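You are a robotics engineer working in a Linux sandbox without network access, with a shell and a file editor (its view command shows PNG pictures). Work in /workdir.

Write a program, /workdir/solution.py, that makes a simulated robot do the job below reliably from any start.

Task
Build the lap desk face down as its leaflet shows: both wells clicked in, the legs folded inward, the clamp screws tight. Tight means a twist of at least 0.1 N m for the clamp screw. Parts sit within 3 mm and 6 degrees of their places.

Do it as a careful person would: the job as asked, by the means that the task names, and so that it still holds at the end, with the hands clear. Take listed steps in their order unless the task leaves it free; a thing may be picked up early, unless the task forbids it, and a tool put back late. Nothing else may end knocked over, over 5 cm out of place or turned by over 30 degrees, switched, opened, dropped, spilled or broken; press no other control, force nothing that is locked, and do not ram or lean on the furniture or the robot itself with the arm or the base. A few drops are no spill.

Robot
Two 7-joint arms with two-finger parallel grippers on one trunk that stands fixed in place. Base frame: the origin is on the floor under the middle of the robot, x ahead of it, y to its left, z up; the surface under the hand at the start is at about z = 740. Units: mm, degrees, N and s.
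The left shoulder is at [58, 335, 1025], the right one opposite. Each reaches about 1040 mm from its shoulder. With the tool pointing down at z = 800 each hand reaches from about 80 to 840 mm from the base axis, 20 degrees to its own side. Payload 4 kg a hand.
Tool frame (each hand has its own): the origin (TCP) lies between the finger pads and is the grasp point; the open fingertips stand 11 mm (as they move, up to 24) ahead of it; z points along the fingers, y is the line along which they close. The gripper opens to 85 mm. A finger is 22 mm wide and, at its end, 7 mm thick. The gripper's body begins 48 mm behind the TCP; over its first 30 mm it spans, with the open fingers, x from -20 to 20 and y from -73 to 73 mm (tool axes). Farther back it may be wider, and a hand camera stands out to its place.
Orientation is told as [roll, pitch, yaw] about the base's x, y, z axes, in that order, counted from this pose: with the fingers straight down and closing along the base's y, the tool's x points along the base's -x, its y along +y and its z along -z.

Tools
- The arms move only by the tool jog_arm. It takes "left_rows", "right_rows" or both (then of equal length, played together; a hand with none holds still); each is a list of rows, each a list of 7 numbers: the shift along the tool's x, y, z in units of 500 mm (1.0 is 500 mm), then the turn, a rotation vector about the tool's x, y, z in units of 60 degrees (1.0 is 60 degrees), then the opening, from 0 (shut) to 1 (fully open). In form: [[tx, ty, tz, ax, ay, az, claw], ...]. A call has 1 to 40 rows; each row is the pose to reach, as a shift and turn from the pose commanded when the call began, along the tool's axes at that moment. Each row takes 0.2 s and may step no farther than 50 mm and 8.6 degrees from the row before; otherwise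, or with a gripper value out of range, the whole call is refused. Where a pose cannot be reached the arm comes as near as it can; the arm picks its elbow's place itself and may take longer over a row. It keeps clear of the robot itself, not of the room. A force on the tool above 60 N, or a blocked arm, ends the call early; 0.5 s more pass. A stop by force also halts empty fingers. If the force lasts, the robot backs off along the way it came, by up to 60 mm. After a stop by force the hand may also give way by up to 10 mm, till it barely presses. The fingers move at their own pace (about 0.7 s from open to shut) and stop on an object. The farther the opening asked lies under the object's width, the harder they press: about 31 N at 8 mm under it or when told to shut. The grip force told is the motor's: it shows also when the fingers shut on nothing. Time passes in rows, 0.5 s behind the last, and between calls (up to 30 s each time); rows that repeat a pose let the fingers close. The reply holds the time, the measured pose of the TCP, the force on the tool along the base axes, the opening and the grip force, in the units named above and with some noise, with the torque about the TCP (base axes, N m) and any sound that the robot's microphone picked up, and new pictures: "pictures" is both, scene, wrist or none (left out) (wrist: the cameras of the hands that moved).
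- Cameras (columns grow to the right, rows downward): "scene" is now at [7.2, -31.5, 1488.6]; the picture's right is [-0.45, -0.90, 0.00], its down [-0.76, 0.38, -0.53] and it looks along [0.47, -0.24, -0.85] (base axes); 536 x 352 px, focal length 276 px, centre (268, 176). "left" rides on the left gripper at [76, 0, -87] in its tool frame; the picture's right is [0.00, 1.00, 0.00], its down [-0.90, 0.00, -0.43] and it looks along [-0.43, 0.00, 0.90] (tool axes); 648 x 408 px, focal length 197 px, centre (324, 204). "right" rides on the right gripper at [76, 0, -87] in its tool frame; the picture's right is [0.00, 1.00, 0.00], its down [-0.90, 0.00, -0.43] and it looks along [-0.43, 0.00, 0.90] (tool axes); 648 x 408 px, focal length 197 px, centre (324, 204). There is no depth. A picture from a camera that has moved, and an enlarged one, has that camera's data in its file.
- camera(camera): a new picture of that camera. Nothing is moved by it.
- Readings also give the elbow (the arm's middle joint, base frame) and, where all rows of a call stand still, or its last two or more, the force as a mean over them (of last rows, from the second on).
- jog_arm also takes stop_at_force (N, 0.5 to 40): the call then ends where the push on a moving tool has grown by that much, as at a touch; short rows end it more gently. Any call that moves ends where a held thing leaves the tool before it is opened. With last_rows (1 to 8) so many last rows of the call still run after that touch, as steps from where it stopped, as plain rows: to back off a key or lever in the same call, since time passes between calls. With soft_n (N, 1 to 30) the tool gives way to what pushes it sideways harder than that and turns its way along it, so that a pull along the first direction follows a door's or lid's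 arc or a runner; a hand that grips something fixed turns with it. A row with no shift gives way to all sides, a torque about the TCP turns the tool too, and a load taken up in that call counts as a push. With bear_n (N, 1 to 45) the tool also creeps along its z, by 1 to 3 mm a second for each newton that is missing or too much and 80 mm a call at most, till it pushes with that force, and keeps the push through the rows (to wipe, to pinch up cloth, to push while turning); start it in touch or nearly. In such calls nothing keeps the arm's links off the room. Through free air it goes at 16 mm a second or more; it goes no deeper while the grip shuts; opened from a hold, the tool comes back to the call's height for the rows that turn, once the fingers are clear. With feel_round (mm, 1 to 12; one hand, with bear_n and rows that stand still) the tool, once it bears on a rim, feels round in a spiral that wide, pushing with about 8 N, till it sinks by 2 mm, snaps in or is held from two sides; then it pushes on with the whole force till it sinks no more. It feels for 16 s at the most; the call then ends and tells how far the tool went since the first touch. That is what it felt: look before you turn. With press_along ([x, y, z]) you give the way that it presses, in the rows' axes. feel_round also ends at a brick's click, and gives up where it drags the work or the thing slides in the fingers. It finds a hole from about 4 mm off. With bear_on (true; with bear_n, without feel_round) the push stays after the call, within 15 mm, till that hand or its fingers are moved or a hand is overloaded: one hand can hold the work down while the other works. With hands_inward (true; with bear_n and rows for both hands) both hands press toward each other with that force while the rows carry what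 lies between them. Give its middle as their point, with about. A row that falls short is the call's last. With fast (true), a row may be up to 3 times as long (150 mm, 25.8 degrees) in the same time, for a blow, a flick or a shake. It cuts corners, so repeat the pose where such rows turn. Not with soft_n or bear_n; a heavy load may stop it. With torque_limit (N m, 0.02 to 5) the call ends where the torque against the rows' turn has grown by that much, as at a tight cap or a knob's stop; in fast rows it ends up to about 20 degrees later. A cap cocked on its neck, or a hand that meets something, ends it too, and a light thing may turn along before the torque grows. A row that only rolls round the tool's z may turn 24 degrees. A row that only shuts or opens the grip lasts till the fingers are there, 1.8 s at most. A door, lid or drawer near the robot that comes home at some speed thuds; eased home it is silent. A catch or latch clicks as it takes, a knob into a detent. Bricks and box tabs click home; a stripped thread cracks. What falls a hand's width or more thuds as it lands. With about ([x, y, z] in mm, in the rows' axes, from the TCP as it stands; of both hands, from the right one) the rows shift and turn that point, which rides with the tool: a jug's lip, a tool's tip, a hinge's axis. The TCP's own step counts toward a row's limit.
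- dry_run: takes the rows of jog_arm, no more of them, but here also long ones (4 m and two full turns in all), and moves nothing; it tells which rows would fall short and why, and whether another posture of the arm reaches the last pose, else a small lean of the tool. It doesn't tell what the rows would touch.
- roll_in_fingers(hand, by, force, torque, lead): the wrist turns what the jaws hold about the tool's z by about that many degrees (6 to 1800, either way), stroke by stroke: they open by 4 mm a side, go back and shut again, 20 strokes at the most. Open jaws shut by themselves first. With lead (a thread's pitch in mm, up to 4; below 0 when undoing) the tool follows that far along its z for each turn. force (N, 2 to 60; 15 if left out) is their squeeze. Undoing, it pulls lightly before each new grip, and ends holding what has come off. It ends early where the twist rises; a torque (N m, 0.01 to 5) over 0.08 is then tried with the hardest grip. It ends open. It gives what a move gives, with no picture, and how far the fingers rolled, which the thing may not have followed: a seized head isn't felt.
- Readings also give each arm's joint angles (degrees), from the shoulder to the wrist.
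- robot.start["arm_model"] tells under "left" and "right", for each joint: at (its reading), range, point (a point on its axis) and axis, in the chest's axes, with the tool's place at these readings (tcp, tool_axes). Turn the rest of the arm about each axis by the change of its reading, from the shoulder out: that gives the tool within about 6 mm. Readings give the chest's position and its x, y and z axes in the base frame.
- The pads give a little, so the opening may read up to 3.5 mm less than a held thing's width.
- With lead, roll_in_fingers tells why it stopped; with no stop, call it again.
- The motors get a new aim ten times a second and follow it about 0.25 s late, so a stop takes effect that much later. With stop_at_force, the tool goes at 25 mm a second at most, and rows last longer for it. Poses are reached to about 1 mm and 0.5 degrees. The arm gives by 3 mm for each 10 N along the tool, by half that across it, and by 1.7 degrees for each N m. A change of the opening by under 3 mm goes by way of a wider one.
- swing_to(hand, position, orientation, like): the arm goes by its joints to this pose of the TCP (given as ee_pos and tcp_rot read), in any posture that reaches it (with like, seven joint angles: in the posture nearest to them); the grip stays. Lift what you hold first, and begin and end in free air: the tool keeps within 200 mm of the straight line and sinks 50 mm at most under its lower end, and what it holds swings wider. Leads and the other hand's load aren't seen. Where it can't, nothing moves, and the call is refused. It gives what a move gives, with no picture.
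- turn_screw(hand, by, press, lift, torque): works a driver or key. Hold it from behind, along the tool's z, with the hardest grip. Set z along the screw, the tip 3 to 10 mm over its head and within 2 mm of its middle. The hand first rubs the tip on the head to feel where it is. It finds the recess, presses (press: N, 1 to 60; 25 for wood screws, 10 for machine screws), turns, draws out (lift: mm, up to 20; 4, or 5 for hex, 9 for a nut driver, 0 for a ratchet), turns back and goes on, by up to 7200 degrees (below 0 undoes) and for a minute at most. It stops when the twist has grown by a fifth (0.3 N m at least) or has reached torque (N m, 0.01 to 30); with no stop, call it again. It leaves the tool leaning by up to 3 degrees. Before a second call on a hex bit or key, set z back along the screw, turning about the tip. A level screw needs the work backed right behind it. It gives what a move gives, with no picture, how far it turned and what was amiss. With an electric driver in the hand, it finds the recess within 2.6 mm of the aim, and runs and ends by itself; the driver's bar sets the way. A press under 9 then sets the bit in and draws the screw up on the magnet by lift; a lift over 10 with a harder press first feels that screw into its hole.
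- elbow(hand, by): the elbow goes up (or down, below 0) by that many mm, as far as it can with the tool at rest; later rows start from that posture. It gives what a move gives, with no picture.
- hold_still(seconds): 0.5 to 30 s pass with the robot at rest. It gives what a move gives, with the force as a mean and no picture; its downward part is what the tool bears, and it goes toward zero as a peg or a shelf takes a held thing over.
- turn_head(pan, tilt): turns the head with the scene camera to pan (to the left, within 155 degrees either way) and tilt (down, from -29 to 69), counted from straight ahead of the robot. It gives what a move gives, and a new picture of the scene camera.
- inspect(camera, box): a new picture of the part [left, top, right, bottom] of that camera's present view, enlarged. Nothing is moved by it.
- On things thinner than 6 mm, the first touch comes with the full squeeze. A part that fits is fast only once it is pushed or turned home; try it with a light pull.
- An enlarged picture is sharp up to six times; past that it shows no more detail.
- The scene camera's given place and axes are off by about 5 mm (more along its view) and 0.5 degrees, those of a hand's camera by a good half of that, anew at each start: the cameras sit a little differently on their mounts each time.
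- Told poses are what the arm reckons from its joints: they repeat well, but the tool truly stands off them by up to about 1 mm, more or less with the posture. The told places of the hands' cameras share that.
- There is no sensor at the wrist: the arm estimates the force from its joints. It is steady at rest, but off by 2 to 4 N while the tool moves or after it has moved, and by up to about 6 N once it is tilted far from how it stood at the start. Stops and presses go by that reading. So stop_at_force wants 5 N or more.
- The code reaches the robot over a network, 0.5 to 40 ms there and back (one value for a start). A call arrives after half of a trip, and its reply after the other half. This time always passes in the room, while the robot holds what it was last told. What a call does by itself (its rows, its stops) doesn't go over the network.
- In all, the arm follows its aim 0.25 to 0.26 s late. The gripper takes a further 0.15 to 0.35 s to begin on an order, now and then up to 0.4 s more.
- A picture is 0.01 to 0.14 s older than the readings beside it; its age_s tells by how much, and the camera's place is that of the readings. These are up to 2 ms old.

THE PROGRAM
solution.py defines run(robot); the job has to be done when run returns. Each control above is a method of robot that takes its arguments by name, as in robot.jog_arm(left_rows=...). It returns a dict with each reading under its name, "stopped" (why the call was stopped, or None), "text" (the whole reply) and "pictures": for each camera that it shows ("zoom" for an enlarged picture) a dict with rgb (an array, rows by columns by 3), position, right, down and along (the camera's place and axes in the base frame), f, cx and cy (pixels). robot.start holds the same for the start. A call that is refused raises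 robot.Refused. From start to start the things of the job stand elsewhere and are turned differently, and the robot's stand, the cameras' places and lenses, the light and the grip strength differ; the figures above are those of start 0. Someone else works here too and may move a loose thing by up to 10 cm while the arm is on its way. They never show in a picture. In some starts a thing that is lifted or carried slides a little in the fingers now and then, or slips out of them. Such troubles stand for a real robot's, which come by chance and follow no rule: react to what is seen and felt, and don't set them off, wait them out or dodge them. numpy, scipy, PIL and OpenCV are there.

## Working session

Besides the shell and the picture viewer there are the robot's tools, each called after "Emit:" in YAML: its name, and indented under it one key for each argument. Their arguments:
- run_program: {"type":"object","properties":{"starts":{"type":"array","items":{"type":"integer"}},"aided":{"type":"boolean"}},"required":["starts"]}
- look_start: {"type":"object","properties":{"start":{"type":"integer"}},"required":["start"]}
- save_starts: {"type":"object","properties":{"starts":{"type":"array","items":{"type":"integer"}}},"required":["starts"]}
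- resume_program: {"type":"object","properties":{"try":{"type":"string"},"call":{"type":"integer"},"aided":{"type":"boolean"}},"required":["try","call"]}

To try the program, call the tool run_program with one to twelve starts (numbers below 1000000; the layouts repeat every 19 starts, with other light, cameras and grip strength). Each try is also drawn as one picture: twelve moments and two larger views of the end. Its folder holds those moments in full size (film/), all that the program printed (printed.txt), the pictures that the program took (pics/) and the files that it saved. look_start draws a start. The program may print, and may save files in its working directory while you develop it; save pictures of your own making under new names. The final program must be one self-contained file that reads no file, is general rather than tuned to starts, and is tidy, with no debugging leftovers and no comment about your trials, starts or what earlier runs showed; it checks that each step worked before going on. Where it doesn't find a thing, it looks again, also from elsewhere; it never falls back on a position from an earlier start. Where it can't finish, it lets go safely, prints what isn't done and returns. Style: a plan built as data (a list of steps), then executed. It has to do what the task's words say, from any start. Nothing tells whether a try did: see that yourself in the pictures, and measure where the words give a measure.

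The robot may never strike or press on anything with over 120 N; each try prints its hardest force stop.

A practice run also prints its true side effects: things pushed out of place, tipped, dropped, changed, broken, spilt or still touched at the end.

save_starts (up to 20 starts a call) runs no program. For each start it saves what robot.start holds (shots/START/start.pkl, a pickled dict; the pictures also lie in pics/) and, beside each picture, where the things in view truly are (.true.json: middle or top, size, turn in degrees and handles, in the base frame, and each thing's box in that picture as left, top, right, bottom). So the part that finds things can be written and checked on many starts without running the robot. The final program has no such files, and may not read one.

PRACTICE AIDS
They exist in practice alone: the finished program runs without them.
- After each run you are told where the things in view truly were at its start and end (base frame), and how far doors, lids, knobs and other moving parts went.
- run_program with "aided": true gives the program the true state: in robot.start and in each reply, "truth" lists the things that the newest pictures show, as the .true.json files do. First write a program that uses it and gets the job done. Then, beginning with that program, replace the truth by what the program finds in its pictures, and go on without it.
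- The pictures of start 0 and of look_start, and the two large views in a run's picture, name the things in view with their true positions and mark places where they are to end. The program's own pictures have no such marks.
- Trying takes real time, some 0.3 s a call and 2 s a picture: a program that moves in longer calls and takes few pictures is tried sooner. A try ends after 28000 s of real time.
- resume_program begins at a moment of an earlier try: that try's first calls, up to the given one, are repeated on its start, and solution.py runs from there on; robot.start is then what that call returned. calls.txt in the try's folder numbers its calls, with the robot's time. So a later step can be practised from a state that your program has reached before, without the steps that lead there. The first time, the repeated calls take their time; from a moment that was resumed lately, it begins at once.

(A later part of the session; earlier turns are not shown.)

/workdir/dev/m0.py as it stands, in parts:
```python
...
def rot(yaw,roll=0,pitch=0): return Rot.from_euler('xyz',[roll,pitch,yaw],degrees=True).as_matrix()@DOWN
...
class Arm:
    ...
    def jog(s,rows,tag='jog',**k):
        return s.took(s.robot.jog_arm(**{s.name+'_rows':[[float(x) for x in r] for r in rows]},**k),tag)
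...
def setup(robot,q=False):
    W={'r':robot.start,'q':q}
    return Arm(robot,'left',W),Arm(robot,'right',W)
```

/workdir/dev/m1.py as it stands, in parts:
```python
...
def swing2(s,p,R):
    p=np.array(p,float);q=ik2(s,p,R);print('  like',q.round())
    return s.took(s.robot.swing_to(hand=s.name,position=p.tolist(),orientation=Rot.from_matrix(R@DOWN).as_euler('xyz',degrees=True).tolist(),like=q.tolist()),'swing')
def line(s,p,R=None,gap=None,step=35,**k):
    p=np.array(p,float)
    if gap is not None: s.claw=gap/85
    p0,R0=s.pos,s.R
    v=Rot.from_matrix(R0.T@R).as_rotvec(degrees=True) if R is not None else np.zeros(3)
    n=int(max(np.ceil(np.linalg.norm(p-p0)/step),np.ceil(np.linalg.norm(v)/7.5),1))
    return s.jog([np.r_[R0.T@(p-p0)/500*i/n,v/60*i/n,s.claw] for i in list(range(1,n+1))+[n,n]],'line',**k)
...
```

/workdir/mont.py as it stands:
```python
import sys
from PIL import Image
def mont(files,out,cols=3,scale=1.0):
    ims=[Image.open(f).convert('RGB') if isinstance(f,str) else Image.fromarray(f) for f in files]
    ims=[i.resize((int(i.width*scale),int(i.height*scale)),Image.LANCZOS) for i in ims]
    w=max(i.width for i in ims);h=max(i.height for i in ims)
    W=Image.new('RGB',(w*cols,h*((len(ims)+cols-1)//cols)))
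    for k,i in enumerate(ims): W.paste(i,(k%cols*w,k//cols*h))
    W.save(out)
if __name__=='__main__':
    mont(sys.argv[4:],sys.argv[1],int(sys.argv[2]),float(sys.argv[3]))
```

Emit:
resume_program:
  try: "020_start0"
  call: 290
  aided: true

```text
start 0: the program ran to its end; ended at 631 s after 81 calls; force stops 0; side effects: ld driver is still touched; picture: runs/022_start0/film.png
truly, at the start (base frame, mm): desk board middle [336.0, -109.0, 755.0], turned -94.0 degrees; folding leg middle [335.0, -434.0, 745.0], turned -115.0 degrees; folding leg middle [612.0, -414.0, 745.0], turned -103.0 degrees; leg clamp middle [389.0, 153.0, 744.0], turned 158.0 degrees; leg clamp middle [522.0, -94.0, 744.0], turned -7.0 degrees; leg clamp middle [507.0, 103.0, 744.0], turned 104.0 degrees; leg clamp middle [611.0, 143.0, 744.0], turned -54.0 degrees; clamp screw middle [465.0, 117.0, 751.0], turned 125.0 degrees; clamp screw middle [663.0, -279.0, 751.0], turned -66.0 degrees; clamp screw middle [503.0, 0.0, 751.0], turned 69.0 degrees; clamp screw middle [627.0, -212.0, 751.0], turned 61.0 degrees; pen well middle [535.0, -247.0, 753.0], turned 98.0 degrees; crayon well middle [536.0, -169.0, 752.0], turned -85.0 degrees; bangle middle [525.0, 250.0, 747.0], turned 130.0 degrees; bangle middle [520.0, 345.0, 747.0], turned -150.0 degrees; bangle middle [620.0, 250.0, 747.0], turned -173.0 degrees
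truly, at the end (base frame, mm): desk board middle [331.0, -109.0, 755.0], turned -94.0 degrees; folding leg middle [335.0, -434.0, 745.0], turned -115.0 degrees; folding leg middle [618.0, -417.0, 745.0], turned -103.0 degrees; leg clamp middle [389.0, 153.0, 744.0], turned 158.0 degrees; leg clamp middle [392.0, 27.0, 767.0], turned -94.0 degrees; leg clamp middle [507.0, 103.0, 744.0], turned 104.0 degrees; leg clamp middle [611.0, 143.0, 744.0], turned -54.0 degrees; clamp screw middle [465.0, 117.0, 751.0], turned 125.0 degrees; clamp screw middle [394.0, 40.0, 765.0], turned 104.0 degrees; pen well middle [623.0, -262.0, 753.0], turned 102.0 degrees; crayon well middle [337.0, -31.0, 756.0], turned -94.0 degrees; assembly screwdriver middle [387.0, 53.0, 874.0], turned -98.0 degrees; bangle middle [525.0, 250.0, 747.0], turned 130.0 degrees; bangle middle [520.0, 345.0, 747.0], turned -150.0 degrees; bangle middle [620.0, 250.0, 747.0], turned -173.0 degrees; screw holder middle [572.0, 9.0, 746.0], turned -90.0 degrees
0, False) [(-94.0, [331.0, -109.0]), (64.0, [394.0, 40.0])]
0.3 (None, -71.0, -0.1, 949.9, False) [(-94.0, [331.0, -109.0]), (120.0, [394.0, 40.0])] -> ('stopped in row', -150.8, 0.04, 950.0, False) [(-94.0, [331.0, -109.0]), (51.0, [394.0, 40.0])]
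0.4 (None, -71.3, -0.08, 950.1, False) [(-94.0, [331.0, -109.0]), (118.0, [394.0, 40.0])] -> ('stopped in row', -157.7, 0.02, 950.1, False) [(-94.0, [331.0, -109.0]), (42.0, [394.0, 40.0])]
0.1 (None, -88.8, 0.07, 950.2, False) [(-94.0, [331.0, -109.0]), (96.0, [394.0, 40.0])] -> ('stopped in row', -128.7, 0.06, 950.3, False) [(-94.0, [331.0, -109.0]), (66.0, [394.0, 40.0])]
0.15 (None, -77.5, 0.02, 950.6, False) [(-94.0, [331.0, -109.0]), (108.0, [394.0, 40.0])] -> ('stopped in row', -132.1, 0.12, 950.0, False) [(-94.0, [331.0, -109.0]), (62.0, [394.0, 40.0])]
0.2 (None, -74.8, -0.05, 950.2, False) [(-94.0, [331.0, -109.0]), (110.0, [394.0, 40.0])] -> ('stopped in row', -135.8, 0.05, 950.1, False) [(-94.0, [331.0, -109.0]), (60.0, [394.0, 40.0])]
0.3 (None, -68.8, -0.04, 950.1, False) [(-94.0, [331.0, -109.0]), (116.0, [394.0, 40.0])] -> ('stopped in row', -136.9, 0.13, 950.1, False) [(-94.0, [331.0, -109.0]), (58.0, [394.0, 40.0])]
0.4 (None, -57.0, 0.12, 950.1, False) [(-94.0, [331.0, -109.0]), (127.0, [394.0, 40.0])] -> ('stopped in row', -152.2, 0.15, 949.9, False) [(-94.0, [331.0, -109.0]), (43.0, [394.0, 40.0])]
0.6 (None, -53.5, -0.05, 949.8, False) [(-94.0, [331.0, -109.0]), (131.0, [394.0, 40.0])] -> (None, -152.6, 0.37, 949.8, False) [(-94.0, [331.0, -109.0]), (43.0, [394.0, 40.0])]
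0.1 (None, -70.6, 0.04, 949.9, False) [(-94.0, [331.0, -109.0]), (114.0, [394.0, 40.0])] -> ('stopped in row', -89.0, -0.1, 949.8, False) [(-94.0, [331.0, -109.0]), (96.0, [394.0, 40.0])]
0.15 (None, -38.1, -0.02, 950.1, False) [(-94.0, [331.0, -109.0]), (147.0, [394.0, 40.0])] -> ('stopped in row', -103.9, -0.05, 949.5, False) [(-94.0, [331.0, -109.0]), (81.0, [394.0, 40.0])]
0.2 (None, -46.5, -0.04, 949.8, False) [(-94.0, [331.0, -109.0]), (138.0, [394.0, 40.0])] -> ('stopped in row', -135.9, 0.04, 949.5, False) [(-94.0, [331.0, -109.0]), (56.0, [394.0, 40.0])]
0.3 (None, -68.7, 0.09, 949.2, False) [(-94.0, [331.0, -109.0]), (117.0, [394.0, 40.0])] -> ('stopped in row', -142.3, 0.06, 949.1, False) [(-94.0, [331.0, -109.0]), (51.0, [394.0, 40.0])]
0.8 (None, -38.5, 0.13, 948.9, False) [(-94.0, [331.0, -109.0]), (147.0, [394.0, 40.0])] -> (None, -137.7, 0.25, 948.6, False) [(-94.0, [331.0, -109.0]), (55.0, [394.0, 40.0])]
```

```bash
cd /workdir && head -4 runs/022_start0/printed.txt | cut -c1-250
```

```text
455.5 r jog p[393.4, 40.4, 950.0] r[-0.8, -0.7, -133.5] F[0.1, -0.5, 8.7] T[-0.07, 0.3, 0.07] g31.2/27.7 
0.1 (None, -92.8, 0.06, 950.0, False) [(-94.0, [331.0, -109.0]), (100.0, [394.0, 40.0])] -> ('stopped in row', -128.2, 0.02, 950.0, False) [(-94.0, [331.0, -109.0]), (74.0, [394.0, 40.0])]
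0.15 (None, -77.0, -0.05, 949.9, False) [(-94.0, [331.0, -109.0]), (116.0, [394.0, 40.0])] -> ('stopped in row', -118.7, 0.0, 950.0, False) [(-94.0, [331.0, -109.0]), (76.0, [394.0, 40.0])]
0.2 (None, -61.7, 0.0, 950.1, False) [(-94.0, [331.0, -109.0]), (131.0, [394.0, 40.0])] -> ('stopped in row', -138.1, 0.09, 950.0, False) [(-94.0, [331.0, -109.0]), (64.0, [394.0, 40.0])]
```

```bash
cd /workdir
cat > dev/e.py <<'E'
import warnings;warnings.simplefilter('ignore')
Arm.took=lambda s,r,tag='':s.W.update(r=r) or r
def run(robot):
    L,R=setup(robot,False);out={}
    if R.pos[1]<-340: R.line([R.pos[0],-330,R.pos[2]])
    R.swing2([430,-370,1090],rot(-90));L.swing2([430,370,1090],rot(-90))
    r=robot.turn_head(pan=0,tilt=58);pic=r['pictures']['scene'];out['wide']=dict(pic,truth=r['truth'])
    P=np.array([[x,y,740] for x in(190,860) for y in(-560,290)])-pic['position']
    uv=np.c_[P@pic['right'],P@pic['down']]/(P@pic['along'])[:,None]*pic['f']+[pic['cx'],pic['cy']]
    lo,hi=uv.min(0),uv.max(0);w=max((hi[0]-lo[0])/2.7,(hi[1]-lo[1])/1.85*536/352);sz=np.array([w,w*352/536]);print(lo,hi,w)
    for i,u in enumerate(np.linspace(lo[0],hi[0]-sz[0],3)):
        for j,v in enumerate(np.linspace(lo[1],hi[1]-sz[1],2)):
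            c=robot.inspect(camera='scene',box=[int(u),int(v),int(u+sz[0]),int(v+sz[1])]);out[f't{j}{i}']=dict(c['pictures']['zoom'],truth=c['truth'])
    b=[t for t in r['truth'] if 'board' in t['name']][0]['centre']
    for A in (L,R):
        A.swing2([b[0],b[1],890],rot(-60 if A is R else -110))
        for k in range(3):
            if k: A.jog([[0,0,0,0,0,a/60,1] for a in(24,48,72,96,120,120,120)])
            c=robot.camera(camera=A.name);out[A.name+str(k)]=dict(c['pictures'][A.name],truth=c['truth'],tcp=A.pos,R=A.R,gap=A.gap)
        if A is L: A.line([430,370,1090])
    pickle.dump(out,open('views.pkl','wb'))
E
cat dev/m0.py dev/m1.py dev/e.py > solution.py
```

```text
(no output)
```

Emit:
run_program:
  starts: [25,34]
  aided: true

```text
start 25: the program ran to its end; ended at 49 s after 23 calls; force stops 0; side effects: none; picture: runs/023_start25/film.png
truly, at the start (base frame, mm): desk board middle [385.0, -98.0, 755.0], turned -94.0 degrees; folding leg middle [357.0, -420.0, 745.0], turned 2.0 degrees; folding leg middle [644.0, -388.0, 745.0], turned 100.0 degrees; leg clamp middle [759.0, 62.0, 744.0], turned -5.0 degrees; leg clamp middle [560.0, 40.0, 744.0], turned 29.0 degrees; leg clamp middle [638.0, 126.0, 744.0], turned -36.0 degrees; leg clamp middle [549.0, -115.0, 744.0], turned -109.0 degrees; clamp screw middle [377.0, -296.0, 751.0], turned 0.0 degrees; clamp screw middle [644.0, -146.0, 751.0], turned -88.0 degrees; clamp screw middle [636.0, -102.0, 751.0], turned -124.0 degrees; pen well middle [570.0, -207.0, 753.0], turned 100.0 degrees; crayon well middle [477.0, -447.0, 752.0], turned 165.0 degrees; screw holder middle [620.0, 0.0, 746.0], turned -90.0 degrees; bangle middle [575.0, 250.0, 747.0], turned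 130.0 degrees; assembly screwdriver middle [694.0, -54.0, 755.0], turned -86.0 degrees; bangle middle [670.0, 250.0, 747.0], turned -173.0 degrees
truly, at the end (base frame, mm): desk board middle [385.0, -98.0, 755.0], turned -94.0 degrees; folding leg middle [357.0, -420.0, 745.0], turned 2.0 degrees; folding leg middle [644.0, -388.0, 745.0], turned 100.0 degrees; leg clamp middle [759.0, 62.0, 744.0], turned -5.0 degrees; leg clamp middle [560.0, 40.0, 744.0], turned 29.0 degrees; leg clamp middle [638.0, 126.0, 744.0], turned -36.0 degrees; leg clamp middle [549.0, -115.0, 744.0], turned -109.0 degrees; clamp screw middle [463.0, 107.0, 751.0], turned 155.0 degrees; clamp screw middle [377.0, -296.0, 751.0], turned 0.0 degrees; clamp screw middle [644.0, -146.0, 751.0], turned -88.0 degrees; clamp screw middle [636.0, -102.0, 751.0], turned -124.0 degrees; pen well middle [570.0, -207.0, 753.0], turned 100.0 degrees; crayon well middle [477.0, -447.0, 752.0], turned 165.0 degrees; screw holder middle [620.0, 0.0, 746.0], turned -90.0 degrees; assembly screwdriver middle [694.0, -54.0, 755.0], turned -86.0 degrees; bangle middle [570.0, 345.0, 747.0], turned -150.0 degrees
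  like [-5.  8. -0. 89. -0. 82. 95.]
  like [ -5.   8.   0.  89.   0.  82. -85.]
[186.33742525 115.14686307] [425.69324779 245.62433416] 107.39546146012154
  like [  53.   39.    0.   80.    0.   61. -123.]
  like [ 36.  24.  -0. 108.  -0.  48.  84.]

start 34: the program ran to its end; ended at 38 s after 22 calls; force stops 0; side effects: none; picture: runs/023_start34/film.png
truly, at the start (base frame, mm): desk board middle [452.0, -131.0, 755.0], turned -90.0 degrees; folding leg middle [476.0, -392.0, 745.0], turned -89.0 degrees; folding leg middle [702.0, -397.0, 745.0], turned -105.0 degrees; leg clamp middle [460.0, 106.0, 744.0], turned 100.0 degrees; leg clamp middle [662.0, 130.0, 744.0], turned -44.0 degrees; leg clamp middle [807.0, 66.0, 744.0], turned 95.0 degrees; leg clamp middle [664.0, -110.0, 744.0], turned -4.0 degrees; clamp screw middle [588.0, -105.0, 751.0], turned 91.0 degrees; clamp screw middle [506.0, 173.0, 751.0], turned 154.0 degrees; pen well middle [640.0, -251.0, 753.0], turned -153.0 degrees; crayon well middle [663.0, -168.0, 752.0], turned -93.0 degrees; bangle middle [625.0, 250.0, 747.0], turned 130.0 degrees; screw holder middle [670.0, 0.0, 746.0], turned -90.0 degrees; bangle middle [620.0, 345.0, 747.0], turned -150.0 degrees
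truly, at the end (base frame, mm): desk board middle [452.0, -131.0, 755.0], turned -90.0 degrees; folding leg middle [476.0, -392.0, 745.0], turned -89.0 degrees; folding leg middle [702.0, -397.0, 745.0], turned -105.0 degrees; leg clamp middle [460.0, 106.0, 744.0], turned 100.0 degrees; leg clamp middle [662.0, 130.0, 744.0], turned -44.0 degrees; leg clamp middle [807.0, 66.0, 744.0], turned 95.0 degrees; leg clamp middle [664.0, -110.0, 744.0], turned -4.0 degrees; clamp screw middle [588.0, -105.0, 751.0], turned 91.0 degrees; clamp screw middle [764.0, -183.0, 751.0], turned 161.0 degrees; clamp screw middle [711.0, -219.0, 751.0], turned 168.0 degrees; clamp screw middle [506.0, 173.0, 751.0], turned 154.0 degrees; pen well middle [640.0, -251.0, 753.0], turned -153.0 degrees; crayon well middle [663.0, -168.0, 752.0], turned -93.0 degrees; screw holder middle [670.0, 0.0, 746.0], turned -90.0 degrees; assembly screwdriver middle [728.0, -26.0, 755.0], turned -89.0 degrees; bangle middle [620.0, 345.0, 747.0], turned -150.0 degrees
  like [-5.  8. -0. 89. -0. 82. 95.]
  like [ -5.   8.   0.  89.   0.  82. -85.]
[186.70366189 115.7711943 ] [425.44590642 246.13577029] 107.30253797637351
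  like [  50.   48.    0.   62.    0.   70. -120.]
  like [ 28.  28.  -0. 101.  -0.  51.  92.]
```

```bash
cd /workdir; python3 -c "
import pickle,glob
from mont import mont
v=pickle.load(open(glob.glob('runs/023_start25/views.pkl')[0],'rb'))
mont([v[k]['rgb'] for k in ['t00','t01','t02','t10','t11','t12','wide']]+[v[k]['rgb'][:352,56:592] for k in ['left1','right2']],'v/a.png',3,1)"
```

```text
(no output)
```

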